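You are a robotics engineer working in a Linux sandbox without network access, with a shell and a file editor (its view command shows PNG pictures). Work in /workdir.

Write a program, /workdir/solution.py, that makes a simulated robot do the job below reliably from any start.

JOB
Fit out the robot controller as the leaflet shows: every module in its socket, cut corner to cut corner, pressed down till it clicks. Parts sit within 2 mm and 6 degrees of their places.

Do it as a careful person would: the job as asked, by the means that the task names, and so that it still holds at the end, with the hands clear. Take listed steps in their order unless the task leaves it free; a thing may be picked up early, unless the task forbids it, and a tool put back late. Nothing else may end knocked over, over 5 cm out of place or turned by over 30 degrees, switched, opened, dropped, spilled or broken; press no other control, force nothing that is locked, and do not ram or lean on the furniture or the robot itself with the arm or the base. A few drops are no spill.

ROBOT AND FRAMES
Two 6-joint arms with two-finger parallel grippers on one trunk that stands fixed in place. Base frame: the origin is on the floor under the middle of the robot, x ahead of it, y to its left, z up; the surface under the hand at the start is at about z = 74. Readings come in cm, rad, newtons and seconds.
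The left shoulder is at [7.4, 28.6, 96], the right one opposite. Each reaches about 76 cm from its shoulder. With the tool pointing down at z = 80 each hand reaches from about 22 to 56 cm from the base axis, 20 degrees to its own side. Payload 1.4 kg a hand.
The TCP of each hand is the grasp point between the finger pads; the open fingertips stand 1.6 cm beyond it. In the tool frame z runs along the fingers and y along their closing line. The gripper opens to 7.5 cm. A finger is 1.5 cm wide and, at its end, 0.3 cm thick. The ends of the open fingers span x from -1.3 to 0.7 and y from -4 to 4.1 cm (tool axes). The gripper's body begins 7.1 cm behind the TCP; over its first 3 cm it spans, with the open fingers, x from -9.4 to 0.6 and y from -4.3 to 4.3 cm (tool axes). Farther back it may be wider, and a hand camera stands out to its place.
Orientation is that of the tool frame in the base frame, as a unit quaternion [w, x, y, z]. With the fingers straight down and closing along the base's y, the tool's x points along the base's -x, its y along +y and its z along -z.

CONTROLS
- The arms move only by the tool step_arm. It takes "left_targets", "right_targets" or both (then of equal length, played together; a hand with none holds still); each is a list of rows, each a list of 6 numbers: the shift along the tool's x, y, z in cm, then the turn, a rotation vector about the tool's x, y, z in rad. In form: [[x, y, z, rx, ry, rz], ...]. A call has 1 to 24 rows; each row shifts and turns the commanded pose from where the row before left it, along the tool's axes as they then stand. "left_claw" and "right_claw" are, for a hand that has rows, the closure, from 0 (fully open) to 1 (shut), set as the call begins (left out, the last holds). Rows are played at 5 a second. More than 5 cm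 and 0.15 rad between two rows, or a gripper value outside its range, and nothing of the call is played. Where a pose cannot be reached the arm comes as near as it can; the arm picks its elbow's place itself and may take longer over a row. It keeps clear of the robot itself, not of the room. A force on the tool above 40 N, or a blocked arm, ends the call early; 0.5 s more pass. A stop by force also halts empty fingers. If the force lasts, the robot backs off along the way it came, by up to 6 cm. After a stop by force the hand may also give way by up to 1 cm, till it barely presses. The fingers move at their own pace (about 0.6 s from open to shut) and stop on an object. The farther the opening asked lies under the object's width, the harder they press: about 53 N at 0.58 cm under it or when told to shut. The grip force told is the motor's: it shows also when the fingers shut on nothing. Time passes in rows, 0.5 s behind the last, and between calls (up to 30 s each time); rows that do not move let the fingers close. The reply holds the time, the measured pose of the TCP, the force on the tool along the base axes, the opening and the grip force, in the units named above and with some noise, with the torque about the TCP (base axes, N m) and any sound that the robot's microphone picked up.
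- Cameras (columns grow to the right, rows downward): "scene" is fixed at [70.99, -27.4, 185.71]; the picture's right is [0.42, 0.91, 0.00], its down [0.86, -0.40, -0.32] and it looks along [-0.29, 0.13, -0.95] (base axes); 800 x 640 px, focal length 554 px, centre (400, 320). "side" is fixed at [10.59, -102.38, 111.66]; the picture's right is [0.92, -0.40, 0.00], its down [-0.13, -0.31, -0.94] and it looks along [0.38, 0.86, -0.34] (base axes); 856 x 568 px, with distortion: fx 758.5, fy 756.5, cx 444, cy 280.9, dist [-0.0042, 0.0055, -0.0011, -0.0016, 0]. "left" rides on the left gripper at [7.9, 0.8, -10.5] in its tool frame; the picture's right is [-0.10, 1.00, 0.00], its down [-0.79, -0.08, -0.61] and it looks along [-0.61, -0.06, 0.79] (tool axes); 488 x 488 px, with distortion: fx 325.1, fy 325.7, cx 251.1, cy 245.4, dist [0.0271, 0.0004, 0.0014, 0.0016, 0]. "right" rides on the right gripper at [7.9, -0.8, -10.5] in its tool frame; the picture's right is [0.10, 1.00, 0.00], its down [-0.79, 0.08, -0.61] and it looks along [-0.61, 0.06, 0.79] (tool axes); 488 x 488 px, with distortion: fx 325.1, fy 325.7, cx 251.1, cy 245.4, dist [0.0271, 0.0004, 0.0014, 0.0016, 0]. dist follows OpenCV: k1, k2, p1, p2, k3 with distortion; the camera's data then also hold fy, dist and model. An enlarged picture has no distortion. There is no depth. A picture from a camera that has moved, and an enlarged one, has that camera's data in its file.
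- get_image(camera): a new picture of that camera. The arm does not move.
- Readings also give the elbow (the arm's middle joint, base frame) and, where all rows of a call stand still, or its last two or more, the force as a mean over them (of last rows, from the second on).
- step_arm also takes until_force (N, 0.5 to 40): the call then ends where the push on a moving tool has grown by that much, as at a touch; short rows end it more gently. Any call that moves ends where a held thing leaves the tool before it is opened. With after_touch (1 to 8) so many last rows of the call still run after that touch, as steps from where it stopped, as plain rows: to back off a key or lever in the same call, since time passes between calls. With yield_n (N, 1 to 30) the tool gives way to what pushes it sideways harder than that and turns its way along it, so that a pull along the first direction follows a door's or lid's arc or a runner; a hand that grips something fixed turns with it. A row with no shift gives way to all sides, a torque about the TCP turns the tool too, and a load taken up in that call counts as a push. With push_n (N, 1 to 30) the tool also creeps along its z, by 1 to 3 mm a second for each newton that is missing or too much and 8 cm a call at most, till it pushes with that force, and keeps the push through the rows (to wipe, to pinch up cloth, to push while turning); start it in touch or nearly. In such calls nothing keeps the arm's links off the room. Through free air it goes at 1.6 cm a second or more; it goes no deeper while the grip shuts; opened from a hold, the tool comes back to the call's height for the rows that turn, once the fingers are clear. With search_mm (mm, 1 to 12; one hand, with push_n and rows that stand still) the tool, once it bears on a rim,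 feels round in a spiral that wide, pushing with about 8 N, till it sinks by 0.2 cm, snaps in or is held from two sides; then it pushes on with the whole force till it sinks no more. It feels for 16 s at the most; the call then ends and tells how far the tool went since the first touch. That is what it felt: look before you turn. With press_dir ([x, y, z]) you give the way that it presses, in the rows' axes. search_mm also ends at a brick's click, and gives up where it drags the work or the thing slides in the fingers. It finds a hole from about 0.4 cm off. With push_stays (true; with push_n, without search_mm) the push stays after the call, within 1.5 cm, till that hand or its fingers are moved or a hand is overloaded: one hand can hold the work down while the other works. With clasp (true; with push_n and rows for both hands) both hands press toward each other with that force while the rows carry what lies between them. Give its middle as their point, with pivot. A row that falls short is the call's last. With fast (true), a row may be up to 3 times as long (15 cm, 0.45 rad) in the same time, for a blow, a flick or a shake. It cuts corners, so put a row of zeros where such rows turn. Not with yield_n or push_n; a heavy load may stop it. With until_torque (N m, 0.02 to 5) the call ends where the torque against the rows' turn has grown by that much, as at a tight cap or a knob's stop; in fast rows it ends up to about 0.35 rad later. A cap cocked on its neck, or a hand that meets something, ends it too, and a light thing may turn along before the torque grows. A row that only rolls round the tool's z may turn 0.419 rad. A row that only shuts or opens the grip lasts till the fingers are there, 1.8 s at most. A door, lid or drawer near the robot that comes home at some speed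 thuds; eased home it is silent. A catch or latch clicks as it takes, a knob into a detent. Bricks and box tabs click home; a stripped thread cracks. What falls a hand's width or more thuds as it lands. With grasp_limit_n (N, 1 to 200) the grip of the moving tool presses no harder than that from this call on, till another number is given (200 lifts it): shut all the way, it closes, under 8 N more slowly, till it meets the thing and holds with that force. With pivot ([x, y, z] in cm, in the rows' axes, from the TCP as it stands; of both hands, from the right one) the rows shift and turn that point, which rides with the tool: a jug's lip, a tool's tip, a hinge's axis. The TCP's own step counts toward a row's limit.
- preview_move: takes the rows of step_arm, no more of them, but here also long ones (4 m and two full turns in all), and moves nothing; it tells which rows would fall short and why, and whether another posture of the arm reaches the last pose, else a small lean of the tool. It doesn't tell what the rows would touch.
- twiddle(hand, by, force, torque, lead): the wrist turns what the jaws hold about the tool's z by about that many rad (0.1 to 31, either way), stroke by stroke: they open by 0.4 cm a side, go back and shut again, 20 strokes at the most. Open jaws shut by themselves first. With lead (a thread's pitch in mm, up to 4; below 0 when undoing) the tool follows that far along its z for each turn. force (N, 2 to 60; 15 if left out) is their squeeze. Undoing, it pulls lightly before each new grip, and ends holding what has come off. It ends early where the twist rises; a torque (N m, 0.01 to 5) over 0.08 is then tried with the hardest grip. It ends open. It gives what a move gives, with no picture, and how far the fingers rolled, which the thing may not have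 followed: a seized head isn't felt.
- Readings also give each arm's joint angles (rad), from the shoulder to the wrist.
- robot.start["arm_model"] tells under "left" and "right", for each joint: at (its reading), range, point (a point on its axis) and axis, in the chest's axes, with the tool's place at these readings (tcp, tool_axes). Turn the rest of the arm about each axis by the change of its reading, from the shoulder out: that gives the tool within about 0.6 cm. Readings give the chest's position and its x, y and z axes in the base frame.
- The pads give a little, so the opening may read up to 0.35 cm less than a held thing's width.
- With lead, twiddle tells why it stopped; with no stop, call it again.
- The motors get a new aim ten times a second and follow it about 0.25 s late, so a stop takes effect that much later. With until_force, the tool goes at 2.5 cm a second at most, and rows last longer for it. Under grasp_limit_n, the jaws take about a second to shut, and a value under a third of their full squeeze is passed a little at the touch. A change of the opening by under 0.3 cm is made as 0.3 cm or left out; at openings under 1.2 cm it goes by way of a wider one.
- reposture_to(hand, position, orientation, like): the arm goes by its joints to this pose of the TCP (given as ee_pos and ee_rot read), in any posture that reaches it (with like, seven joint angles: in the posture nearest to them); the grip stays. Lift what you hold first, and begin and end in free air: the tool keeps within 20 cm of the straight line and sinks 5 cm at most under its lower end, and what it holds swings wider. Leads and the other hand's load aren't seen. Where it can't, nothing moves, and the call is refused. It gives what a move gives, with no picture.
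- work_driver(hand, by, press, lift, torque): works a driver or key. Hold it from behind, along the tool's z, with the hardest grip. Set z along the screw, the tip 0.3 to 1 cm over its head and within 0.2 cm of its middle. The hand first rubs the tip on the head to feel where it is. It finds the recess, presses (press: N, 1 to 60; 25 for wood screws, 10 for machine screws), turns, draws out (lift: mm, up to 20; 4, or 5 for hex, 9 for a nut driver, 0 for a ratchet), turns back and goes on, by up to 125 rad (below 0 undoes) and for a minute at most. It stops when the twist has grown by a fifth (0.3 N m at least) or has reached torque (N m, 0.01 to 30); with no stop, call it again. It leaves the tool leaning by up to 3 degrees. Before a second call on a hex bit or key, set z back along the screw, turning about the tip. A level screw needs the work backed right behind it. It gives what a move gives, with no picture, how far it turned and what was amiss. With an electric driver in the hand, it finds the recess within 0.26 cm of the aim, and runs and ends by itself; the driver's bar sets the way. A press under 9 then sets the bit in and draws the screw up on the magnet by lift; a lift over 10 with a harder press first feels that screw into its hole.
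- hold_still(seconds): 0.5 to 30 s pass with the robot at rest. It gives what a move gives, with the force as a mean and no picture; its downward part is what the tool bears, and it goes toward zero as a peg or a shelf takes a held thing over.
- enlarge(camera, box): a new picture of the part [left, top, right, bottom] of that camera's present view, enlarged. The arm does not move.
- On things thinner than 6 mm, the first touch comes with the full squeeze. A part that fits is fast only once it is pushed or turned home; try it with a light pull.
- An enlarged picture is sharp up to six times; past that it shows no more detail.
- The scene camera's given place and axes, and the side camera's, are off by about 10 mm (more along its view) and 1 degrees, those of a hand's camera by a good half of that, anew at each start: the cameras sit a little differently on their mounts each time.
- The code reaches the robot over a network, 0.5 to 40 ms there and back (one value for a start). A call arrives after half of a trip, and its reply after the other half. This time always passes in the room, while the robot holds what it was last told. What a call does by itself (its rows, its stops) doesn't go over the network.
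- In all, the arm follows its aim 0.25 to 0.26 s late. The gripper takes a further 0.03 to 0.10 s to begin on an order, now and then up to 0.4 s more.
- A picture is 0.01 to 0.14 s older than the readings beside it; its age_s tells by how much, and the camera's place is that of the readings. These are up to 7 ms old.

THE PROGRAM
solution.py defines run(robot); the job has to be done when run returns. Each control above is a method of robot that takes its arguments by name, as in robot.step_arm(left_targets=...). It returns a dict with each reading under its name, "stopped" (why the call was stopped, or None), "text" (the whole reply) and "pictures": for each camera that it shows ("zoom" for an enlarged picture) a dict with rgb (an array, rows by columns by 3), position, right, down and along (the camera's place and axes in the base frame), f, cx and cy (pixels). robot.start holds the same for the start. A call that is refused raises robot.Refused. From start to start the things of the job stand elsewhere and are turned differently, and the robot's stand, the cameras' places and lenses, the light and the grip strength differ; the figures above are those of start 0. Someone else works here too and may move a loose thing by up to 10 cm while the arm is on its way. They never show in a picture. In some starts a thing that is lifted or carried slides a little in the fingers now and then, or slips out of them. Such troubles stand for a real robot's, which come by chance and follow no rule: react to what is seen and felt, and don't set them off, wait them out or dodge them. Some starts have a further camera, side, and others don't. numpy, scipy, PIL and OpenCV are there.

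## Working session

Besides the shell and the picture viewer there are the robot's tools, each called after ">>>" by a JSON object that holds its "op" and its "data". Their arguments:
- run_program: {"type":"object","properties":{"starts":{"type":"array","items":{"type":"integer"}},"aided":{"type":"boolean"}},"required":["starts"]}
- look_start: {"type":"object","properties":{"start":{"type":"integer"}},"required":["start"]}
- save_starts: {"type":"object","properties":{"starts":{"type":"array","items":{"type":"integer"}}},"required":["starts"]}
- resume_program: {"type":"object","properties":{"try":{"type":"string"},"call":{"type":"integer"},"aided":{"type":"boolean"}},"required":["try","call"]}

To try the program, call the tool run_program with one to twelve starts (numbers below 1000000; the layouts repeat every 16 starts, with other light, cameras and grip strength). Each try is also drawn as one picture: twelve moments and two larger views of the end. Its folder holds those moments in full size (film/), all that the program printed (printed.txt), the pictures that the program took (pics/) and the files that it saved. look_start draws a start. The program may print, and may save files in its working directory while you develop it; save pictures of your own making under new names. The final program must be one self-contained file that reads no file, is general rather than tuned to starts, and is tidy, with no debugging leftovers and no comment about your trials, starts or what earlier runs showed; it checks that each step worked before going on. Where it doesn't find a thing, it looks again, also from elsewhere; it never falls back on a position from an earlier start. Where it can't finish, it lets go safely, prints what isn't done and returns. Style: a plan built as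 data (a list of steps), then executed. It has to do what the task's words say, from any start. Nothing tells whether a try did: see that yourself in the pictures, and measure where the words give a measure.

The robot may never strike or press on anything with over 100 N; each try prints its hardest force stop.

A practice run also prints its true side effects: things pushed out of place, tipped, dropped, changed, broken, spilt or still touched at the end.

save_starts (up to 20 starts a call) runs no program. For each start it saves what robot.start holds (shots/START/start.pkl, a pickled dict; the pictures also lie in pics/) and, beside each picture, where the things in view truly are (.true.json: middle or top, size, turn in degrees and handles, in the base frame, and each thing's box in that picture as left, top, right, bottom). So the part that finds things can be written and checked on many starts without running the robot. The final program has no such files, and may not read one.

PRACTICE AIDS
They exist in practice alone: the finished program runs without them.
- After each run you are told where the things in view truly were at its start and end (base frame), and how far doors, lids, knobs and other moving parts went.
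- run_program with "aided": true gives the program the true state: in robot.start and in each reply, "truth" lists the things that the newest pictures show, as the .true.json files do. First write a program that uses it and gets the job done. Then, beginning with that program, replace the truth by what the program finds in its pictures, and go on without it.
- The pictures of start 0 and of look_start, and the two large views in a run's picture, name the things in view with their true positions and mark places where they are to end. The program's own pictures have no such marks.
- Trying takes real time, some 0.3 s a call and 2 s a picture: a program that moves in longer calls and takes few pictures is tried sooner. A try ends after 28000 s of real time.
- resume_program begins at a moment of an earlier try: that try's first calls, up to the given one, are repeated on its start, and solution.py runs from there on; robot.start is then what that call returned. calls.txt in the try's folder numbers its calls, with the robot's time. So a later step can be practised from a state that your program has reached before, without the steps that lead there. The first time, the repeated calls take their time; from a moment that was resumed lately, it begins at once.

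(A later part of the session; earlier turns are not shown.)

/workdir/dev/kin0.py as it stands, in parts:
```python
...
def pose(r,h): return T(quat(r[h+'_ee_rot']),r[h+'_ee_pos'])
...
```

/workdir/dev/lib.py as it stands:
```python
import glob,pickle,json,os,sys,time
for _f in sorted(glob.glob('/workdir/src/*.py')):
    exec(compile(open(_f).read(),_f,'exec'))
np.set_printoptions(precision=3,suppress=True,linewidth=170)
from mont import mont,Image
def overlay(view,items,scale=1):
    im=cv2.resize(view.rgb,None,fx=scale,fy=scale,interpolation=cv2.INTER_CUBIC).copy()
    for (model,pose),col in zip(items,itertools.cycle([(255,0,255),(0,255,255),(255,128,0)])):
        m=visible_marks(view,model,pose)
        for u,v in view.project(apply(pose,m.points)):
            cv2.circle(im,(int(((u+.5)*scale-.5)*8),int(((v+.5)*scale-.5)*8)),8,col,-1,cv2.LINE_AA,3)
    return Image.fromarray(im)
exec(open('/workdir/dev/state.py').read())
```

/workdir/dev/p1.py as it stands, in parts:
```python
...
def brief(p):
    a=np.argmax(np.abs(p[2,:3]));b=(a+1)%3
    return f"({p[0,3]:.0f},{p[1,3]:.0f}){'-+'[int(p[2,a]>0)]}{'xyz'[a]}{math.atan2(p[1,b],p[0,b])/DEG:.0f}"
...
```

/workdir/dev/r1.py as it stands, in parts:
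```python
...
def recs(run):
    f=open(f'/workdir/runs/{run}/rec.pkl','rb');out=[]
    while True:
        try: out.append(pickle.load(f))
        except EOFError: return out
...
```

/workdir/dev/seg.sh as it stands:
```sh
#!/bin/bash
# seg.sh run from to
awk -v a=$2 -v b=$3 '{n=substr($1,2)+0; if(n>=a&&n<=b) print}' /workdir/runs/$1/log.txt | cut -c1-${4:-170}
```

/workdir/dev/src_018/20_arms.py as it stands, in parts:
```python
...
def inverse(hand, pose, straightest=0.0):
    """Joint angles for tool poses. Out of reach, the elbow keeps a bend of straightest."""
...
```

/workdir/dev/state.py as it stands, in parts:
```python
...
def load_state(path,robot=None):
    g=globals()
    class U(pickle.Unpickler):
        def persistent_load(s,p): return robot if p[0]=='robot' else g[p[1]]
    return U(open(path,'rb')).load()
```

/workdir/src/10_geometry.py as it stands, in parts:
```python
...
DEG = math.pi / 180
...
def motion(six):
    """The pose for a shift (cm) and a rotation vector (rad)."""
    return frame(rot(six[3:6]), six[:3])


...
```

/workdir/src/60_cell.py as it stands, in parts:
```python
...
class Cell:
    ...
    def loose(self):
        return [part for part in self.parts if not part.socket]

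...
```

```bash
cd /workdir/runs; for d in 020_start3[89] 020_start4*; do echo "== $d plans $(grep -c PLAN $d/log.txt)"; grep -E "TROUBLE|STOPPED|Error|survey missing \['|PRESS [^h]|PLAN (drag|tamp)|touch False|FORCED|FOUND|identify.* 0\.[0-7][0-9]? \(|glance GONE" $d/log.txt | grep -v "forced drop\|left the tool" | uniq -f2 | cut -c1-140; done
```

```text
== 020_start38 plans 45
[118 210] TROUBLE the large amplifier lies otherwise than planned for
[361 503]   PRESS outside
[513 694] FORCED DROP large amplifier (45.6,-0.9,90.18)+z/40 yaw-52
[556 757] FOUND large amplifier (32.1,-0.1,77.50)+z/0 yaw-31  truth [32.6   0.22 77.5 ] tilt 0 [74.0, 81.0]
[611 831] FORCED DROP small amplifier (56.6,-18.5,85.59)+z/44 yaw-66
[638 876] FOUND small amplifier (36.7,-18.7,75.30)+x/4 yaw-90  truth [ 37.3  -18.28  75.2 ] tilt 86 [74.0, 76.4]
[704 953]   PRESS outside
[767 1024] FORCED DROP small amplifier (43.7,-9.8,87.85)+z/35 yaw-40
[795 1070] FOUND small amplifier (44.4,-5.5,77.32)+x/0 yaw97  truth [44.8  -4.98 77.4 ] tilt 90 [76.4, 78.4]
== 020_start39 plans 39
[530 689] FORCED DROP small amplifier (59.4,-20.0,87.52)+z/44 yaw-68
[534 692]   glance GONE green terminal block (35.5,-30.5,74.90)+x/0 yaw102 0.65 0.05
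[559 744] FOUND green terminal block (32.8,-31.4,74.90)+x/0 yaw8  truth [ 32.98 -31.24  74.9 ] tilt 90 [74.0, 75.8]
[576 774] FOUND small amplifier (46.8,-25.7,75.61)+x/10 yaw105  truth [ 46.78 -25.64  75.6 ] tilt 93 [74.0, 77.3]
[605 811]   glance GONE red terminal block (45.4,-28.1,74.90)+x/0 yaw-166 1.0 0.0
[629 852] FOUND red terminal block (37.8,-31.7,74.90)+x/0 yaw14  truth [ 38.08 -31.54  74.9 ] tilt 90 [74.0, 75.8]
[957 1249] FORCED DROP safety relay (45.3,7.0,84.13)+z/0 yaw-101
[987 1319] FOUND safety relay (40.7,-10.0,75.10)-x/0 yaw-151  truth [ 40.78 -10.04  75.1 ] tilt 90 [74.0, 76.2]
[1329 1746] FORCED DROP green terminal block (43.9,-4.1,83.15)+z/2 yaw-103
[1356 1790]   identify green terminal block 4 26 0.77 (32.5,-6.1,74.98)-x/0 yaw-30 8.7s
[1356 1790] FOUND green terminal block (32.5,-6.1,74.90)-x/0 yaw-30  truth [32.58 -6.14 74.9 ] tilt 90 [74.0, 75.8]
== 020_start40 plans 46
[490 620] TROUBLE the left arm was stopped on its way
[546 692] TROUBLE a module has slipped out of the right hand
[572 733] FOUND small amplifier (56.2,-32.8,75.00)+x/0 yaw62  truth [ 56.36 -32.76  75.  ] tilt 90 [74.0, 76.0]
[691 886] TROUBLE the small amplifier is not where it was
[715 928] FOUND small amplifier (32.2,-17.7,75.00)+x/0 yaw36  truth [ 32.46 -17.66  75.  ] tilt 90 [74.0, 76.0]
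[939 1183] FORCED DROP safety relay (43.9,14.9,84.51)+z/0 yaw-96
[967 1229] FOUND safety relay (23.0,7.7,75.10)-x/0 yaw77  truth [23.06  7.24 75.1 ] tilt 90 [74.0, 76.2]
[1082 1368] TROUBLE a module has slipped out of the left hand
[1109 1416] FOUND fuse carrier (45.2,13.9,76.76)-z/43 yaw90  truth [45.16 13.54 76.8 ] tilt 137 [75.1, 78.4]
[1253 1581] FORCED DROP fuse carrier (40.5,6.1,80.40)+z/6 yaw-156
[1280 1625] FOUND fuse carrier (32.7,9.9,74.70)-x/0 yaw-120  truth [32.86  9.44 74.7 ] tilt 90 [74.0, 75.4]
[1574 1951] FORCED DROP green terminal block (42.0,3.0,83.89)+z/1 yaw-100
[1604 2008]   identify green terminal block 4 39 0.59 (38.2,-0.9,75.01)-x/3 yaw-52 8.5s
[1604 2008] FOUND green terminal block (38.2,-0.9,74.90)-x/0 yaw-52  truth [38.16 -1.06 74.9 ] tilt 90 [74.0, 75.8]
== 020_start42 plans 49
[117 196] PLAN drag left large amplifier (69.3,18.9,75.30)+x/0 yaw-62 [-4.  0.  0.]
[159 276] FOUND large amplifier (65.7,19.0,75.30)+x/0 yaw-62  truth [65.32 18.94 75.3 ] tilt 90 [74.0, 76.6]
[560 806]   PRESS outside
[619 868] FORCED DROP small amplifier (53.2,-21.2,84.63)+z/0 yaw-80
[646 912] FOUND small amplifier (56.5,-26.6,75.45)-x/11 yaw-3  truth [ 56.32 -26.76  75.6 ] tilt 104 [74.0, 77.2]
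[848 1164]   PRESS outside
[919 1229] TROUBLE the small amplifier does not go into J6
[960 1292] FOUND small amplifier (35.0,-6.0,76.80)-z/0 yaw120  truth [34.82 -6.16 76.8 ] tilt 180 [74.0, 79.6]
[1040 1417] TROUBLE the safety relay lies otherwise than planned for
[1192 1587] FORCED DROP safety relay (43.5,4.5,84.46)+z/0 yaw-97
[1223 1650] FOUND safety relay (38.8,2.6,75.30)+x/7 yaw31  truth [38.52  2.44 75.3 ] tilt 90 [74.0, 76.6]
[1301 1748] TROUBLE a module has slipped out of the left hand
[1342 1872] FOUND safety relay (45.7,8.1,78.43)+z/11 yaw-90  truth [45.42  7.94 78.4 ] tilt 11 [76.1, 80.7]
[1562 2127] FORCED DROP fuse carrier (40.0,-2.9,81.91)+z/14 yaw-158
[1592 2184] FOUND fuse carrier (36.6,3.4,75.40)-y/0 yaw-53  truth [36.42  3.14 75.4 ] tilt 90 [74.0, 76.8]
== 020_start43 plans 41
[112 180] PLAN drag left safety relay (73.4,20.4,75.10)+x/0 yaw-56 [-4.  0.  0.]
[154 247]   identify safety relay 4 78 0.7 (69.7,20.2,74.95)+x/3 yaw-57 8.8s
[154 247] FOUND safety relay (69.7,20.2,75.10)+x/0 yaw-57  truth [69.43 20.5  75.1 ] tilt 90 [74.0, 76.2]
[282 425] FORCED DROP processor module (54.5,6.7,89.16)+z/20 yaw-85
[310 471] FOUND processor module (36.0,19.5,77.20)-z/0 yaw95  truth [36.03 19.6  77.2 ] tilt 180 [74.0, 80.4]
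[340 508]   glance GONE safety relay (41.8,18.3,75.10)+x/0 yaw9 1.0 0.0
[364 550] FOUND safety relay (32.8,26.8,75.10)+x/0 yaw18  truth [32.83 26.9  75.1 ] tilt 90 [74.0, 76.2]
[565 812] FORCED DROP large amplifier (47.2,4.0,89.75)+z/48 yaw-38
[610 874] FOUND large amplifier (40.6,-17.6,77.50)+z/0 yaw-57  truth [ 40.73 -17.4   77.5 ] tilt 0 [74.0, 81.0]
[650 930] PLAN drag left large amplifier (78.4,33.6,75.30)+x/0 yaw-109 [-11.   0.   0.]
[696 1008] FOUND large amplifier (67.8,33.1,75.30)+x/0 yaw-109  truth [67.53 33.3  75.3 ] tilt 90 [74.0, 76.6]
[1146 1566] STOPPED stopped in row 7 (left hand): the force on the tool passed its limit at 40 N (the readings are from after the stop); the
[1304 1751] FORCED DROP fuse carrier (48.0,1.2,82.32)+z/1 yaw-104
[1333 1798] FOUND fuse carrier (27.7,-5.2,74.70)+x/0 yaw-21  truth [27.83 -5.   74.7 ] tilt 90 [74.0, 75.4]
== 020_start44 plans 57
[264 367]   PRESS outside
[315 426] STOPPED stopped in row 14 (left hand): the arm was blocked; the commanded pose is now the measured one
[315 426] TROUBLE the left arm was stopped on its way
[354 484] TROUBLE the large amplifier lies otherwise than planned for
[614 796] STOPPED stopped in row 14 (right hand): the arm was blocked; the commanded pose is now the measured one
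[615 799] STOPPED stopped in row 12 (right hand): the arm was blocked; the commanded pose is now the measured one
[625 811] TROUBLE the small amplifier is not where it was
[649 855]   identify small amplifier 4 26 0.77 (40.9,-12.5,74.91)-x/1 yaw-137 8.9s
[649 855] FOUND small amplifier (40.9,-12.5,75.00)-x/0 yaw-137  truth [ 40.81 -13.43  75.  ] tilt 90 [74.0, 76.0]
[665 884] FORCED DROP small amplifier (64.2,-8.1,86.64)+z/21 yaw-83
[693 932] FOUND small amplifier (46.5,-11.9,75.70)-x/12 yaw109  truth [ 46.31 -12.73  75.8 ] tilt 78 [74.0, 77.5]
[728 984] TROUBLE the small amplifier lies otherwise than planned for
[761 1019] TROUBLE the small amplifier is not where it was
[786 1064] FOUND small amplifier (38.1,-17.1,76.80)+z/0 yaw90  truth [ 37.91 -17.93  76.8 ] tilt 0 [74.0, 79.6]
[824 1124] STOPPED stopped in row 12 (right hand): the arm was blocked; the commanded pose is now the measured one
[961 1309] TROUBLE a module has slipped out of the right hand
[990 1362] FOUND small amplifier (41.4,5.0,76.80)+z/0 yaw-110  truth [41.31  4.17 76.8 ] tilt 0 [74.0, 79.6]
[1075 1480] TROUBLE the safety relay lies otherwise than planned for
[1117 1523] PLAN drag left safety relay (69.3,52.4,75.10)+x/0 yaw-125 [-3.86 -1.04  0.  ]
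[1161 1597]   identify safety relay 4 26 0.76 (64.4,50.9,75.03)+x/0 yaw-125 7.8s
[1161 1597] FOUND safety relay (64.4,50.9,75.10)+x/0 yaw-125  truth [63.51 50.17 75.1 ] tilt 90 [74.0, 76.2]
[1233 1684] TROUBLE the safety relay lies otherwise than planned for
[1345 1801] TROUBLE the fuse carrier lies otherwise than planned for
[1363 1818] FORCED DROP fuse carrier (51.1,11.2,82.96)+z/3 yaw-103
[1391 1864]   identify fuse carrier 4 26 0.67 (41.5,17.2,74.60)-x/1 yaw157 8.4s
[1391 1864] FOUND fuse carrier (41.5,17.2,74.70)-x/0 yaw157  truth [40.91 16.47 74.7 ] tilt 90 [74.0, 75.4]
[1427 1914] TROUBLE the fuse carrier lies otherwise than planned for
[1515 2004] FORCED DROP fuse carrier (51.3,6.7,84.04)+z/0 yaw-95
[1544 2058] FOUND fuse carrier (49.5,2.7,76.29)-x/36 yaw-1  truth [49.11  1.87 76.3 ] tilt 90 [74.9, 77.7]
[1590 2132] TROUBLE the fuse carrier lies otherwise than planned for
[1768 2343] TROUBLE the green terminal block lies otherwise than planned for
```

```bash
cd /workdir; dev/seg.sh 020_start36 300 375 170; echo ....; dev/seg.sh 020_start36 700 815 150 | grep -v push
```

```text
[302 431]   identify large amplifier 4 52 0.85 (54.7,0.8,77.63)-x/0 yaw-1 8.4s
[302 431] FOUND large amplifier (54.7,0.8,77.63)-x/0 yaw-1  truth [54.42  1.09 77.7 ] tilt 90 [76.4, 79.0]
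[302 431] PLAN right large amplifier (54.7,0.8,77.63)-x/0 yaw-1 y40 -> (32.0,-6.0,77.50)+z/0 yaw-60 q [ 22.48  70.04  48.48  39.17  42.97 -56.01]
[308 456]   near large amplifier 0.72 139 (55.5,0.5,77.44)-x/1 yaw0 off [ 0.83 -0.3  -0.19] 0.9 0.3s
[308 456] TROUBLE the large amplifier lies otherwise than planned for
[309 456] PLAN drag left large amplifier (55.5,0.5,77.44)-x/1 yaw0 [-21.25   5.69   0.  ]
[315 476]   near large amplifier 0.99 127 (54.7,0.8,77.67)-x/0 yaw-1 off [-0.83  0.31  0.23] 0.9 0.3s
[315 476] TROUBLE the large amplifier lies otherwise than planned for
[316 476] PLAN right large amplifier (54.7,0.8,77.67)-x/0 yaw-1 y40 -> (32.0,-6.0,77.50)+z/0 yaw-60 q [ 22.46  70.19  48.1   39.49  42.86 -55.95]
[322 496]   near large amplifier 0.71 145 (55.6,0.6,77.45)-x/1 yaw-0 off [ 0.85 -0.23 -0.22] 0.9 0.3s
[322 496] TROUBLE the large amplifier lies otherwise than planned for
[323 496] PLAN drag left large amplifier (55.6,0.6,77.45)-x/1 yaw-0 [-21.25   5.69   0.  ]
[329 516]   near large amplifier 0.99 127 (54.7,0.8,77.65)-x/0 yaw-1 off [-0.87  0.21  0.2 ] 0.9 0.3s
[329 516] TROUBLE the large amplifier lies otherwise than planned for
[330 516] PLAN right large amplifier (54.7,0.8,77.65)-x/0 yaw-1 y40 -> (32.0,-6.0,77.50)+z/0 yaw-60 q [ 22.45  70.1   48.33  39.36  42.88 -55.93]
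[336 535]   near large amplifier 0.63 134 (55.0,0.9,77.04)-x/1 yaw-1 off [ 0.27  0.14 -0.61] 1.2 0.3s
[339 538]   sink [ 0.01 -0.09 -0.09] 0.2 lag 0.18
[340 538]   near large amplifier 0.79 141 (55.4,1.6,77.29)-x/1 yaw-0 off [0.42 0.68 0.24] 1.4 0.3s
[342 540]   sink [0.04 0.01 0.  ] 0.1 lag 0.07
[346 543]   sink [-0.03 -0.04 -0.24] 0.1 lag 0.19
[348 545]   grip 0 7.2 F [-0.9 -0.4  1.4] lag 0.34
[350 547]   held large amplifier 0.69 120 off [-0.12  0.   -0.33] [ 0.17  0.38 -0.06] y 0.0 0.2s
[354 554]   held large amplifier 0.73 120 off [ 0.01  0.   -0.02] [-0.03 -0.01  0.14] y 0.01 0.3s
[358 558]   sink [ 0.    0.1  -0.05] 0.1 lag -0.55
[363 561]   touch True F [ 1.1  2.8 -0.7] lag -0.38 z 73.92
[364 562]   grip 7.5 7.49 F [-0.1  0.6  0. ] lag -0.43
[366 565]   near large amplifier 0.97 162 (31.9,-5.9,77.58)+z/0 yaw-60 off [-0.22  0.06  0.08] 0.3 0.3s
[367 565] PLAN left large amplifier (31.9,-5.9,77.50)+z/0 yaw-60 x20 -> J1 q [ 55.72  42.87  84.84  50.25 108.23  85.49]
[373 582]   near large amplifier 0.9 184 (32.0,-6.0,77.53)+z/0 yaw-60 off [ 0.02 -0.08  0.03] 0.3 0.3s
[375 584]   sink [-0.12 -0.03 -0.1 ] 0.1 lag 0.11
....
[703 1010]   touch True F [ 0.1  0.8 -1.3] lag -0.15 z 72.98
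[704 1011]   grip 7.2 7.24 F [0.5 1.2 0.5] lag -0.18
[706 1013]   near small amplifier 0.72 179 (31.8,-8.7,76.80)+z/0 yaw-60 off [-0.28  0.4  -0.  ] 0.5 0.3s
[707 1013] PLAN right small amplifier (31.8,-8.7,76.80)+z/0 yaw-60 y10 -> J5 q [ 26.39  33.43 113.93  36.86  77.47  86.04]
[711 1023]   near small amplifier 0.71 179 (31.8,-8.7,76.43)+z/0 yaw-60 off [ 0.04 -0.03 -0.37] 0.5 0.3s
[713 1025]   sink [ 0.04 -0.02  0.03] 0.3 lag 0.05
[714 1025]   near small amplifier 0.71 179 (31.8,-8.7,76.56)+z/0 yaw-60 off [-0.02  0.    0.14] 0.2 0.3s
[715 1026]   sink [-0.05  0.03 -0.01] 0.1 lag -0.11
[717 1028]   sink [0.02 0.04 0.07] 0.1 lag 0.07
[719 1032]   grip 0 5.94 F [0.2 0.2 0. ] lag -0.02
[721 1033]   held small amplifier 0.7 165 off [ 0.04  0.06 -0.05] [-0.12 -0.34 -0.32] y 0.06 0.3s
[724 1038]   held small amplifier 0.74 165 off [ 0.02 -0.   -0.03] [-0.03 -0.11 -0.07] y 0.06 0.4s
[727 1040]   sink [ 0.21  0.04 -0.44] 0.6 lag -0.63
[728 1040]   board 0.84 230 [-0.01  0.11  0.04 -0.08  0.13  0.02]
[729 1040]   held small amplifier 0.71 165 off [ 0.01 -0.01 -0.03] [ 0.08 -0.12 -0.  ] y 0.05 0.2s
[732 1043]   sink [-0.01 -0.02  0.01] 0.2 lag -0.15
[737 1050]   PRESS outside
[739 1052]   sink [ 0.14 -0.18 -0.28] 0.5 lag -0.75
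[740 1052]   board 0.84 203 [-0.06  0.04  0.02 -0.06  0.08  0.09]
[741 1052]   held small amplifier 0.72 165 off [ 0.03 -0.02 -0.04] [-0.09 -0.19  0.05] y 0.03 0.2s
[745 1056]   sink [-0.03  0.05 -0.12] 0.2 lag -0.34
[750 1063]   PRESS outside
[752 1065]   sink [0.05 0.01 0.01] 0.1 lag -0.64
[753 1065]   board 0.83 205 [-0.12  0.01  0.04 -0.04  0.09  0.13]
[754 1065]   held small amplifier 0.71 165 off [ 0. -0. -0.] [-0.02 -0.04 -0.03] y 0.03 0.2s
[759 1069]   sink [ 0.05 -0.04  0.08] 0.2 lag -0.01
[764 1076]   PRESS outside
[766 1078]   sink [-0.09  0.03 -0.46] 0.8 lag -0.75
[767 1078]   board 0.84 213 [-0.09  0.03  0.06 -0.1   0.08  0.14]
[768 1078]   held small amplifier 0.67 165 off [ 0.03 -0.02 -0.04] [ 0.13 -0.17  0.04] y 0.01 0.2s
[771 1082]   sink [-0.03  0.05  0.05] 0.3 lag -0.59
[776 1088]   PRESS outside
[779 1091]   sink [-0.06  0.08  0.03] 0.4 lag -0.54
[780 1091]   board 0.84 214 [-0.07 -0.03  0.06 -0.03  0.12  0.11]
[781 1091]   held small amplifier 0.69 166 off [ 0.  0. -0.] [-0.08 -0.09  0.03] y 0.01 0.2s
[784 1094]   sink [-0.01  0.06  0.1 ] 0.2 lag -0.42
[789 1101]   PRESS outside
[792 1104]   sink [ 0.02 -0.07  0.01] 0.2 lag -0.6
[793 1104]   board 0.84 211 [-0.07 -0.03  0.05 -0.05  0.08  0.09]
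[794 1104]   held small amplifier 0.68 165 off [-0.01  0.01 -0.02] [-0.05  0.27 -0.08] y 0.02 0.2s
[804 1112]   sink [ 0.09  0.08 -0.15] 0.2 lag -0.18
[809 1119]   PRESS outside
[810 1120] TROUBLE the small amplifier does not go into J5
[815 1129]   held small amplifier 0.68 165 off [-0.   -0.01  0.04] [-0.   -0.2   0.17] y 0.01 0.3s
```

```bash
cd /workdir; grep -n "small amp" runs/020_start36/log.txt | sed -n '1,3p'; dev/seg.sh 020_start36 670 707 170; echo; grep -n "small amp" runs/020_start42/log.txt | sed -n '1,3p';  dev/seg.sh 020_start42 780 850 170 | grep -v push; echo; dev/seg.sh 020_start35 255 300 170 | grep -v push
```

```text
10:[22 8]     small amplifier (53.2,-37.0,75.00)+x/0 yaw79
11:[22 8]     small amplifier (30.9,-38.2,75.00)-x/0 yaw-50
12:[22 8]     small amplifier (36.7,-23.9,75.00)+x/0 yaw121
[672 980]   near small amplifier 0.74 179 (31.4,-38.2,74.69)-x/1 yaw-50 off [ 0.48  0.05 -0.31] 0.8 0.4s
[676 983]   sink [ 0.02 -0.04 -0.08] 0.5 lag -0.1
[677 983]   near small amplifier 0.76 179 (31.9,-38.0,74.40)-x/1 yaw-50 off [ 0.5   0.22 -0.29] 0.1 0.3s
[681 986]   sink [ 0.03  0.06 -0.04] 0.2 lag -0.05
[683 988]   sink [-0.04  0.01  0.01] 0.3 lag -0.06
[685 990]   grip 0 5.94 F [-1.4  0.   7. ] lag 0.44
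[687 992]   held small amplifier 0.65 149 off [-0.13 -0.04  0.08] [ 0.15  0.37 -0.08] y -0.04 0.2s
[691 1000]   held small amplifier 0.7 149 off [-0.02  0.01  0.03] [-0.   -0.05 -0.02] y -0.03 0.3s
[694 1003]   sink [-0.08  0.13 -0.05] 0.2 lag -0.35
[703 1010]   touch True F [ 0.1  0.8 -1.3] lag -0.15 z 72.98
[704 1011]   grip 7.2 7.24 F [0.5 1.2 0.5] lag -0.18
[706 1013]   near small amplifier 0.72 179 (31.8,-8.7,76.80)+z/0 yaw-60 off [-0.28  0.4  -0.  ] 0.5 0.3s
[707 1013] PLAN right small amplifier (31.8,-8.7,76.80)+z/0 yaw-60 y10 -> J5 q [ 26.39  33.43 113.93  36.86  77.47  86.04]

10:[26 7]     small amplifier (35.7,-46.9,75.00)+x/0 yaw104
11:[26 7]     small amplifier (23.8,-22.4,75.00)-x/0 yaw-3
12:[26 7]     small amplifier (44.0,-35.8,76.80)+z/0 yaw-56
[781 1079]   near small amplifier 0.91 140 (29.0,6.1,75.11)-x/0 yaw-3 off [0.   0.02 0.11] 0.1 0.3s
[782 1079] PLAN left small amplifier (29.0,6.1,75.00)-x/0 yaw-3 y60 -> (35.0,-9.0,76.80)+z/0 yaw-60 q [ 58.83  65.65  66.5   75.67 104.73 -33.79]
[788 1098]   near small amplifier 0.89 130 (29.1,6.3,74.74)-x/0 yaw-3 off [ 0.07  0.22 -0.26] 0.3 0.3s
[792 1101]   sink [0.07 0.02 0.02] 0.2 lag 0.02
[793 1101]   near small amplifier 0.87 130 (29.1,6.3,74.72)-x/0 yaw-3 off [-0.   -0.01 -0.02] 0.3 0.3s
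[795 1103]   sink [ 0.01  0.14 -0.03] 0.3 lag -0.04
[797 1104]   sink [-0.04  0.01  0.04] 0.1 lag -0.01
[799 1108]   grip 0 5.92 F [-0.5  0.9  2.1] lag 0.46
[801 1109]   held small amplifier 0.73 120 off [ 0.22  0.04 -0.22] [-0.19 -0.18  0.37] y 0.04 0.2s
[804 1115]   held small amplifier 0.76 120 off [-0.09 -0.04  0.1 ] [ 0.13 -0.13 -0.39] y 0.0 0.3s
[807 1117]   sink [ 0.02 -0.04  0.1 ] 0.2 lag -0.51
[811 1120]   touch True F [ 0.  -1.  -1.8] lag -0.43 z 74.31
[812 1121]   grip 7.2 7.21 F [ 0.1 -0.6 -0.9] lag -0.45
[814 1123]   near small amplifier 0.7 164 (35.5,-9.8,76.97)+z/0 yaw-60 off [ 0.28 -0.45  0.17] 0.3 0.3s
[815 1123] PLAN right small amplifier (35.5,-9.8,76.80)+z/0 yaw-60 y0 -> J6 q [ 28.36  33.11 111.    35.33  91.07  86.63]
[820 1137]   near small amplifier 0.77 179 (35.5,-9.4,76.37)+z/0 yaw-59 off [-0.02  0.33 -0.43] 0.5 0.3s
[823 1140]   sink [0.06 0.01 0.02] 0.3 lag 0.03
[824 1140]   near small amplifier 0.75 179 (35.4,-9.4,76.38)+z/0 yaw-59 off [-0.04  0.03  0.01] 0.2 0.3s
[826 1142]   sink [-0.13  0.02 -0.01] 0.3 lag -0.05
[828 1143]   sink [ 0.    0.08 -0.02] 0.4 lag -0.05
[830 1146]   grip 0 5.92 F [-0.8 -1.5  0.1] lag 0.02
[832 1148]   held small amplifier 0.78 141 off [ 0.13  0.06 -0.33] [ 0.36 -0.85 -0.45] y 0.06 0.2s
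[835 1153]   held small amplifier 0.82 141 off [ 0.01 -0.   -0.01] [-0.06 -0.18 -0.11] y 0.06 0.3s
[837 1155]   sink [-0.06 -0.05 -0.01] 0.5 lag -0.26
[838 1155]   board 0.91 148 [ 0.02  0.08  0.04  0.02  0.06 -0.1 ]
[839 1155]   held small amplifier 0.81 141 off [ 0. -0. -0.] [-0.02 -0.02  0.01] y 0.06 0.2s
[843 1158]   sink [-0.04  0.05 -0.03] 0.1 lag -0.04
[848 1164]   PRESS outside
[849 1166]   sink [-0.22 -0.07 -0.47] 0.6 lag -0.73
[850 1166]   board 0.9 145 [-0.04  0.04  0.05 -0.    0.03  0.02]

[259 387]   touch True F [ 1.3 -0.1  0.4] lag 0.11 z 73.92
[260 388]   grip 7.5 7.49 F [ 0.2 -0.7  0.9] lag 0.11
[262 391]   near large amplifier 0.91 179 (38.2,27.0,75.23)+x/0 yaw150 off [ 0.05 -0.   -0.07] 0.2 0.3s
[263 391]   glance kept large amplifier (59.7,45.9,75.30)+x/0 yaw106 0.64 0.3
[263 391] PLAN right large amplifier (38.2,27.0,75.30)+x/0 yaw150 y40 -> J1 q [58.55 62.21 73.55 -8.16 87.99 -1.85]
[269 409]   near large amplifier 0.9 195 (38.2,26.9,75.41)+x/0 yaw150 off [-0.06 -0.11  0.11] 0.3 0.3s
[271 411]   sink [-0.03  0.02  0.04] 0.4 lag 0.34
[272 411]   near large amplifier 0.92 182 (38.2,26.8,75.38)+x/0 yaw150 off [ 0.02 -0.02 -0.03] 0.1 0.3s
[275 413]   sink [-0.07 -0.   -0.15] 0.2 lag 0.33
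[276 414]   sink [-0.06 -0.09  0.04] 0.4 lag 0.22
[278 417]   grip 0 7.15 F [ 0.  -0.4  1.6] lag 0.38
[280 418]   held large amplifier 0.7 144 off [-0.2  -0.   -0.15] [-0.12 -3.13  0.12] y -0.0 0.2s
[284 427]   held large amplifier 0.87 145 off [ 0.03 -0.    0.02] [ 0.22  0.11 -0.14] y -0.0 0.3s
[286 429]   sink [ 0.02  0.04 -0.04] 0.1 lag -0.69
[287 429]   board 0.83 295 [ 0.06  0.06  0.03 -0.01  0.16 -0.12]
[288 429]   held large amplifier 0.88 145 off [ 0.  0. -0.] [-0.06  0.04 -0.  ] y -0.0 0.2s
[292 432]   sink [-0.07  0.03 -0.08] 0.2 lag -0.87
[297 440]   PRESS outside
[299 442]   sink [-0.01 -0.08 -0.39] 0.2 lag -1.35
[300 442]   board 0.88 285 [-0.14 -0.    0.07  0.07  0.09  0.12]
```

```bash
cd /workdir; grep -E "calibrated|fingers" runs/020_start44/log.txt | cut -c1-200; dev/seg.sh 020_start44 305 360 160; echo ...; dev/seg.sh 020_start44 596 626 160; echo ...; dev/seg.sh 020_start44 720 762 160;  echo ...; dev/seg.sh 020_start40 480 492 260
```

```text
[70 99]   fingers 0.96 [-0.03  0.25  0.91 -0.   -0.   -0.  ]
[72 118] calibrated left 10 [-0.78  1.07 -1.15] [ 1.51 -1.44 -2.46 -3.24  1.57  0.25] [ 0.    0.1  -0.17  0.78  0.54  0.  ]
[114 168]   fingers 0.87 [ 0.47  0.48  0.58 -0.   -0.    0.  ]
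[116 186] calibrated right 10 [ 2.93  0.64 -0.15] [-0.68 -0.34 -0.17  3.25  0.22 -2.42] [0.   0.04 0.03 0.41 0.73 0.  ]
[305 406]   push [-0. -0. -7.] off [-0.2   0.08  0.27] F [-1.1  1.1  7. ]
[306 407]   push [ -0.  -0. -10.] off [-0.31  0.02  0.04] F [-4.9  0.5  8.2]
[307 409]   push [ -0.  -0. -14.] off [-0.24  0.22 -0.02] F [-2.  -0.8  8.3]
[308 411]   push [ -0.  -0. -18.] off [-0.11  0.14  0.05] F [ 0.7  0.  10. ]
[309 414] TEXT heard: snap
[309 414]   push [ -0.  -0. -23.] off [-0.14  0.2  -0.46] F [0.3 0.4 9.1]
[310 415]   push [0. 0. 0.] off [ 0.26  0.06 -0.38] F [ 0.7 -0.1 -3.5]
[310 415]   PRESS home
[311 416]   grip 2.7 2.74 F [-3.3  0.6  0.8] lag -0.16
[314 419] PLAN right large amplifier (35.6,9.0,75.30)+x/0 yaw74 z90 -> (29.0,-6.0,77.60)-y/0 yaw60 q [ 50.77  38.97 123.66 -33.6   71.12 -13.46]
[315 426] STOPPED stopped in row 14 (left hand): the arm was blocked; the commanded pose is now the measured one
[315 426] TROUBLE the left arm was stopped on its way
[316 426] PLAN right large amplifier (35.6,9.0,75.30)+x/0 yaw74 z90 -> (29.0,-6.0,77.60)-y/0 yaw60 q [ 50.77  38.97 123.66 -33.6   71.12 -13.46]
[321 440]   near large amplifier 0.95 185 (35.5,9.4,75.35)+x/0 yaw74 off [-0.09  0.33  0.05] 0.2 0.4s
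[323 442]   sink [-0.1  -0.1  -0.14] 0.5 lag -0.09
[324 442]   near large amplifier 0.97 169 (35.6,9.4,75.32)+x/0 yaw74 off [ 0.03 -0.   -0.03] 0.0 0.3s
[326 444]   sink [ 0.04  0.09 -0.04] 0.4 lag 0.08
[328 446]   sink [-0.03 -0.07 -0.04] 0.2 lag -0.02
[330 448]   grip 0 6.95 F [-1.  -1.3  0.9] lag 0.16
[332 450]   held large amplifier 0.89 120 off [ 0.05 -0.   -0.03] [-0.03  0.15  0.05] y -0.0 0.2s
[336 459]   held large amplifier 0.89 143 off [ 0.28 -0.    0.47] [-0.1  -4.62 -0.14] y -0.0 0.3s
[339 462]   sink [-0.04  0.02  0.05] 0.4 lag -0.54
[345 466]   touch True F [ 1.5  0.  -1.5] lag -0.28 z 74.07
[346 467]   grip 7.5 7.51 F [ 0.8 -0.2  0.2] lag -0.26
[348 470]   near large amplifier 0.91 164 (28.6,-5.8,77.72)-y/0 yaw60 off [-0.13  0.07  0.12] 0.3 0.3s
[349 470] PLAN left large amplifier (28.6,-5.8,77.60)-y/0 yaw60 x45 -> J1 q [ 32.12  47.72 107.66  27.71  42.61  95.29]
[354 484]   near large amplifier 0.86 157 (28.9,-6.8,77.27)-y/0 yaw60 off [ 0.26 -0.94 -0.33] 0.4 0.3s
[354 484] TROUBLE the large amplifier lies otherwise than planned for
[355 484] PLAN left large amplifier (28.9,-6.8,77.60)-y/0 yaw60 x45 -> J1 q [ 31.98  48.52 105.14  29.75  42.59  94.81]
[358 487]   near large amplifier 0.93 152 (28.9,-6.8,77.29)-y/0 yaw60 off [ 0.06  0.02 -0.31] 0.4 0.3s
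...
[599 772]   sink [-0.01  0.07 -0.06] 0.3 lag -0.63
[600 772]   board 0.93 236 [ 0.04  0.13  0.03 -0.05 -0.13 -0.07]
[601 772]   held large amplifier 0.82 117 off [ 0.    0.   -0.02] [ 0.03 -0.07 -0.03] y -0.02 0.2s
[606 776]   sink [ 0.03  0.05 -0.31] 0.5 lag -1.27
[608 779]   push [-0. -0. -4.] off [-0.02 -0.12  0.63] F [-0.3 -0.8  4.9]
[609 780]   push [-0. -0. -7.] off [-0.13 -0.07  0.4 ] F [0.  1.2 6.8]
[610 782]   push [ -0.  -0. -10.] off [-0.11 -0.09  0.26] F [-1.1 -1.4  5. ]
[611 784]   push [ -0.  -0. -14.] off [-0.1  -0.15  0.18] F [-1.9 -1.7  4.7]
[612 788]   push [ -0.  -0. -18.] off [-0.06 -0.13  0.18] F [2.5 2.  5.4]
[613 793]   push [ -0.  -0. -23.] off [-0.11 -0.09  0.07] F [-1.8 -1.4  6.4]
[614 796] STOPPED stopped in row 14 (right hand): the arm was blocked; the commanded pose is now the measured one
[614 796]   push [ -0.  -0. -28.] off [-0.08 -0.11  0.25] F [-4.7 -4.7  0.4]
[615 799] STOPPED stopped in row 12 (right hand): the arm was blocked; the commanded pose is now the measured one
[615 799] TEXT heard: snap
[615 799]   push [ -0.  -0. -34.] off [-0.08 -0.06 -0.39] F [-8.6 -6.1  6.2]
[616 800]   push [0. 0. 0.] off [ 0.04 -0.11 -0.03] F [-3.1 -2.2  1.3]
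[616 800]   PRESS home
[617 801]   grip 3.3 3.26 F [-0.1  0.1  0.4] lag -1.34
[620 803] PLAN right small amplifier (39.7,-20.7,75.00)+x/0 yaw42 y40 -> J4 q [ 39.88  29.95 132.74  10.72 139.75  88.26]
[623 810]   ANEW [0.05 0.22]
[625 811]   near small amplifier 0.08 200 (40.5,-20.5,75.02)+x/0 yaw46 off [0.85 0.17 0.02] 4.0 0.4s
[625 811] TROUBLE the small amplifier is not where it was
...
[720 969]   touch True F [ 0.7 -0.2 -0.3] lag 0.12 z 74.0
[721 970]   grip 7.2 7.24 F [ 0.3 -0.1  0.2] lag -0.03
[723 972]   near small amplifier 0.94 170 (41.1,9.2,75.07)-x/0 yaw-130 off [-0.11  0.07  0.07] 0.4 0.3s
[724 972] PLAN right small amplifier (40.9,-12.5,75.00)-x/0 yaw-137 y40 -> (38.0,-18.0,76.80)+z/0 yaw-90 q [ 45.81  39.28 113.82  26.17 139.79  95.99]
[728 984]   near small amplifier 0.81 179 (39.8,-13.1,74.98)-x/0 yaw-149 off [-1.15 -0.57 -0.02] 12.0 0.4s
[728 984] TROUBLE the small amplifier lies otherwise than planned for
[729 984] PLAN right small amplifier (39.8,-13.1,75.00)-x/0 yaw-149 y50 -> (38.0,-18.0,76.80)+z/0 yaw-90 q [ 44.67  39.65 108.1   39.68 128.61 109.41]
[732 990]   near small amplifier 0.7 179 (39.9,-13.4,74.86)-x/1 yaw-150 off [ 0.15 -0.29 -0.14] 0.9 0.4s
[735 992]   sink [0.03 0.05 0.1 ] 0.1 lag 0.19
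[736 992]   near small amplifier 0.69 179 (40.0,-13.5,74.82)-x/1 yaw-150 off [ 0.06 -0.06 -0.04] 0.4 0.3s
[738 994]   sink [-0.02 -0.05  0.08] 0.2 lag 0.22
[740 996]   sink [-0.01 -0.   -0.01] 0.1 lag 0.19
[742 999]   grip 0 5.92 F [-0.4  0.2  1. ] lag 0.28
[744 1000]   held small amplifier 0.79 142 off [ 0.11 -0.01  0.33] [0.01 7.64 0.17] y -0.01 0.2s
[748 1008]   held small amplifier 0.71 142 off [0.04 0.01 0.03] [-0.06  0.15 -0.03] y -0.01 0.3s
[751 1011]   sink [0.08 0.1  0.03] 0.4 lag -0.01
[758 1016]   touch True F [-0.1 -0.1  1. ] lag 0.16 z 73.46
[759 1018]   grip 7.2 7.22 F [-0.8  0.1 -0.1] lag 0.08
[761 1019]   near small amplifier 0.44 179 (38.0,-17.6,76.70)+z/0 yaw-95 off [-0.11  0.44 -0.1 ] 5.0 0.3s
[761 1019] TROUBLE the small amplifier is not where it was
...
[480 610]   held large amplifier 0.93 127 off [0.09 0.01 0.29] [-0.2  -3.79  0.16] y -0.02 0.3s
[483 613]   sink [0.06 0.05 0.05] 0.2 lag -0.68
[488 616]   touch True F [ 2.4  0.  -2. ] lag -0.46 z 74.05
[489 617]   grip 7.5 7.49 F [ 0.  -0.9 -1.4] lag -0.47
[490 620] TROUBLE the left arm was stopped on its way
[491 620] PLAN left large amplifier (28.8,33.0,77.60)-y/0 yaw90 x45 -> J3 q [-40.15  46.52 116.57  51.69  57.1   43.24]
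```

```bash
cd /workdir/dev; cat r1.py; python r1.py 020_start44 312 317; python r1.py 020_start40 489 491;  python r1.py 020_start32 284 289; cd ..; dev/seg.sh 020_start32 275 290 | cut -c1-150
```

```text
from lib import *
def recs(run):
    f=open(f'/workdir/runs/{run}/rec.pkl','rb');out=[]
    while True:
        try: out.append(pickle.load(f))
        except EOFError: return out
def rd(r,h):
    w,x,y,z=r[h+'_ee_rot'];return frame(Rotation.from_quat((x,y,z,w)).as_matrix(),r[h+'_ee_pos'])
if __name__=='__main__':
    R=recs(sys.argv[1]);a,b=int(sys.argv[2]),int(sys.argv[3])
    for i in range(a-1,min(b,len(R))):
        n,kw,r=R[i]
        if n!='step_arm': print(i+1,n);continue
        h='left' if 'left_targets' in kw else 'right'
        q=np.array(r.get(h+'_joint angles'))[[0,1,3,4,5,6]]
        print(i+1,h,len(kw[h+'_targets']),np.array(r[h+'_ee_pos']),'q',(q/DEG).round(1),'F',r[h+'_contact_force'],r['stopped'] or '',r.get('clock'))
312 left 8 [60.23 15.47 83.96] q [15.6 70.1 26.7 63.1 95.8 14.6] F [-0.5, -0.9, 0.1]  418.6
313 get_image
314 get_image
315 left 14 [45.11 51.39 94.31] q [-28.2  38.6  60.4  68.4  93.5   8.5] F [-1.4, -0.4, -1.9] stopped in row 14 (left hand): the arm was blocked; the commanded pose is now the measured one 426.0
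316 get_image
317 left 14 [  6.18  52.34 100.76] q [-90.2  -1.1  99.4  81.3  89.1   0. ] F [-0.8, -0.3, -0.9]  431.9
489 left 2 [29.1  32.13 78.55] q [-3.6 61.  85.1 80.6 92.3  0.1] F [0.0, -0.9, -1.4]  617.3
490 left 12 [28.94 32.05 83.66] q [-3.5 53.9 86.  87.5 92.3  0.1] F [0.6, -0.2, 0.3]  619.9
491 get_image
284 right 12 [53.67 -0.38 81.86] q [ 18.6  60.7  64.7  39.9  55.5 109.3] F [-1.1, 0.5, 8.2]  392.4
285 right 18 [53.68 -0.42 81.81] q [ 18.5  60.7  64.8  39.7  55.3 109.3] F [0.4, 0.4, 8.1]  396.5
286 right 22 [53.69 -0.36 81.77] q [ 18.7  60.9  64.4  40.2  55.7 109.3] F [-1.0, -0.8, 8.4]  401.4
287 right 24 [53.64 -0.24 81.77] q [ 18.5  60.8  65.5  38.4  54.3 109.4] F [-5.5, -1.0, 1.0] stopped in row 13 (right hand): the arm was blocked; the commanded pose is now the measured one 404.4
288 right 2 [53.76 -0.14 81.8 ] q [ 18.9  61.4  63.2  41.   55.7 109.4] F [-4.2, -1.9, 2.6]  405.3
289 right 2 [53.61 -0.28 81.59] q [ 18.9  61.4  63.1  41.7  56.5 109.4] F [-1.6, -0.4, 0.5]  406.2
[278 382]   sink [ 0.06 -0.02 -0.03] 0.3 lag -0.27
[280 385]   push [-0. -0. -4.] off [0.07 0.07 0.41] F [ 0.4 -0.2  4.7]
[281 386]   push [-0. -0. -7.] off [0.01 0.06 0.17] F [0.7 0.8 6.9]
[282 387]   push [ -0.  -0. -10.] off [ 0.02 -0.06  0.01] F [-0.1 -0.2  8.7]
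[283 390]   push [ -0.  -0. -14.] off [-0.02 -0.06 -0.05] F [-0.3  0.8  7.7]
[284 392]   push [ -0.  -0. -18.] off [-0.02 -0.06 -0.14] F [-1.1  0.5  8.2]
[285 396]   push [ -0.  -0. -23.] off [-0.01 -0.08 -0.19] F [0.4 0.4 8.1]
[286 401]   push [ -0.  -0. -28.] off [-0.03 -0.05 -0.23] F [-1.  -0.8  8.4]
[287 404] STOPPED stopped in row 13 (right hand): the arm was blocked; the commanded pose is now the measured one
[287 404] TEXT heard: snap
[287 404]   push [ -0.  -0. -34.] off [-0.04  0.23 -0.22] F [-5.5 -1.   1. ]
[288 405]   push [0. 0. 0.] off [ 0.02  0.15 -0.21] F [-4.2 -1.9  2.6]
[288 405]   PRESS home
[289 406]   grip 7.5 7.49 F [-1.6 -0.4  0.5] lag -0.67
```

```bash
cd /workdir/dev; python - <<'EOF'
from r1 import *
R=recs('020_start44')
j=load_state('/workdir/runs/020_start44/state/314.pkl')
h=j.cell.hands['left'];aim=h.aim;print('aim',aim[:3,3],'read',h.read[:3,3])
n,kw,r=R[314]
for row in kw['left_targets']:
    aim=aim@motion(np.array(row));print(aim[:3,3].round(1),(inverse('left',aim)/DEG).round(1))
print(r['text'][:900])
print([ (p.kind.name,brief(p.pose)) for p in j.cell.loose() if p.pose[1,3]>20],brief(j.cell.leaflet))
R=recs('020_start40');print(R[489][2]['text'][:700])
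EOF
```

```text
aim [60.718 15.291 84.81 ] read [60.23 15.47 83.96]
[60.5 15.4 85.7] [15.6 67.7 27.8 62.6 95.8 14.5]
[60.5 18.4 86.7] [12.6 65.4 29.9 63.4 95.6 14.1]
[60.3 21.8 87.6] [ 9.1 63.1 32.3 64.  95.4 13.6]
[59.9 25.3 88.4] [ 5.5 60.8 34.7 64.7 95.2 13.2]
[59.2 28.7 89.3] [ 1.9 58.5 37.1 65.4 95.  12.7]
[58.3 32.1 90.1] [-1.7 56.1 39.6 66.  94.8 12.2]
[57.1 35.3 90.9] [-5.5 53.7 42.1 66.7 94.6 11.6]
[55.6 38.5 91.8] [-9.2 51.2 44.6 67.4 94.4 11.1]
[53.9 41.5 92.6] [-13.1  48.7  47.2  68.1  94.2  10.6]
[51.9 44.4 93.4] [-17.   46.2  49.8  68.8  94.   10.1]
[49.7 47.1 94.1] [-20.9  43.6  52.5  69.6  93.8   9.5]
[47.2 49.6 94.9] [-25.   40.9  55.3  70.3  93.6   9. ]
[45.8 50.9 95.3] [-27.3  39.4  56.8  70.7  93.4   8.6]
[45.1 51.4 95.5] [-28.3  38.7  57.5  70.9  93.4   8.5]
clock: 426.0
left_ee_pos: [45.11, 51.39, 94.31]
left_ee_rot: [0.102, -0.316, 0.942, 0.049]
left_contact_force: [-1.4, -0.4, -1.9]
left_ft_torque: [0.01, -0.01, -0.03]
left_opening: 7.49
left_grip_force: 0.1
left_joint angles: [-0.492, 0.674, 0.0, 1.054, 1.194, 1.632, 0.148]
left_elbow: [22.31, 38.69, 116.6]
right_ee_pos: [5.94, -52.06, 100.98]
right_ee_rot: [0.002, 0.708, 0.706, 0.001]
right_contact_force: [0.4, 0.9, 0.5]
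right_ft_torque: [-0.01, -0.04, 0.03]
right_opening: 7.51
right_grip_force: 0.1
right_joint angles: [-1.576, -0.026, 0.0, 1.731, 1.433, 1.566, -0.002]
right_elbow: [6.0, -31.3, 122.4]
left joints allow a turn about the tool's z of: [2.269, -1.92]
chest position: [-0.01, -0.01, 95.99]
chest axes: [[1.0, 0.0, 0.0], [0.0, 1.0, 0.0], [0.0, 0.0, 1.0]]
stops so far: 1
stopped in row 14 (left hand): the arm was blocked; the commanded pose is now the measured one
[('large amplifier', '(59.9,49.0,75.30)+x/0 yaw-176'), ('large amplifier', '(64.0,35.3,75.30)+x/0 yaw-138'), ('safety relay', '(68.3,51.4,75.10)+x/0 yaw-125'), ('safety relay', '(28.9,33.8,75.10)+x/0 yaw-44'), ('fuse carrier', '(55.2,30.4,74.70)+x/0 yaw39'), ('fuse carrier', '(47.0,28.5,74.70)+x/0 yaw-142')] (80.0,8.8,74.00)+z/0 yaw-14
clock: 619.9
left_ee_pos: [28.94, 32.05, 83.66]
left_ee_rot: [-0.402, -0.021, 0.915, 0.007]
left_contact_force: [0.6, -0.2, 0.3]
left_ft_torque: [0.0, -0.05, 0.03]
left_opening: 7.49
left_grip_force: 0.1
left_joint angles: [-0.061, 0.941, 0.0, 1.501, 1.527, 1.611, 0.002]
left_elbow: [29.3, 31.41, 111.5]
left hand out of reach, approached as far as the arm can: row 10 (row 10: joint 4 at its end (1 is at the shoulder); short by 0.6 cm and 0.0 rad)
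right_ee_pos: [6.1, -52.11, 101.0]
right_ee_rot: [0.001, 0.706, 0.708, -0.002]
right_contact_force: [0.7, -0.5, 0.4]
right_ft_torque: [0.0, 0.02, 0.0]
right_opening: 7.49
right_grip_force: 0.0
right_joint angles: [-1.566, -0.024, 0.0, 1.731, 1.431, 
```

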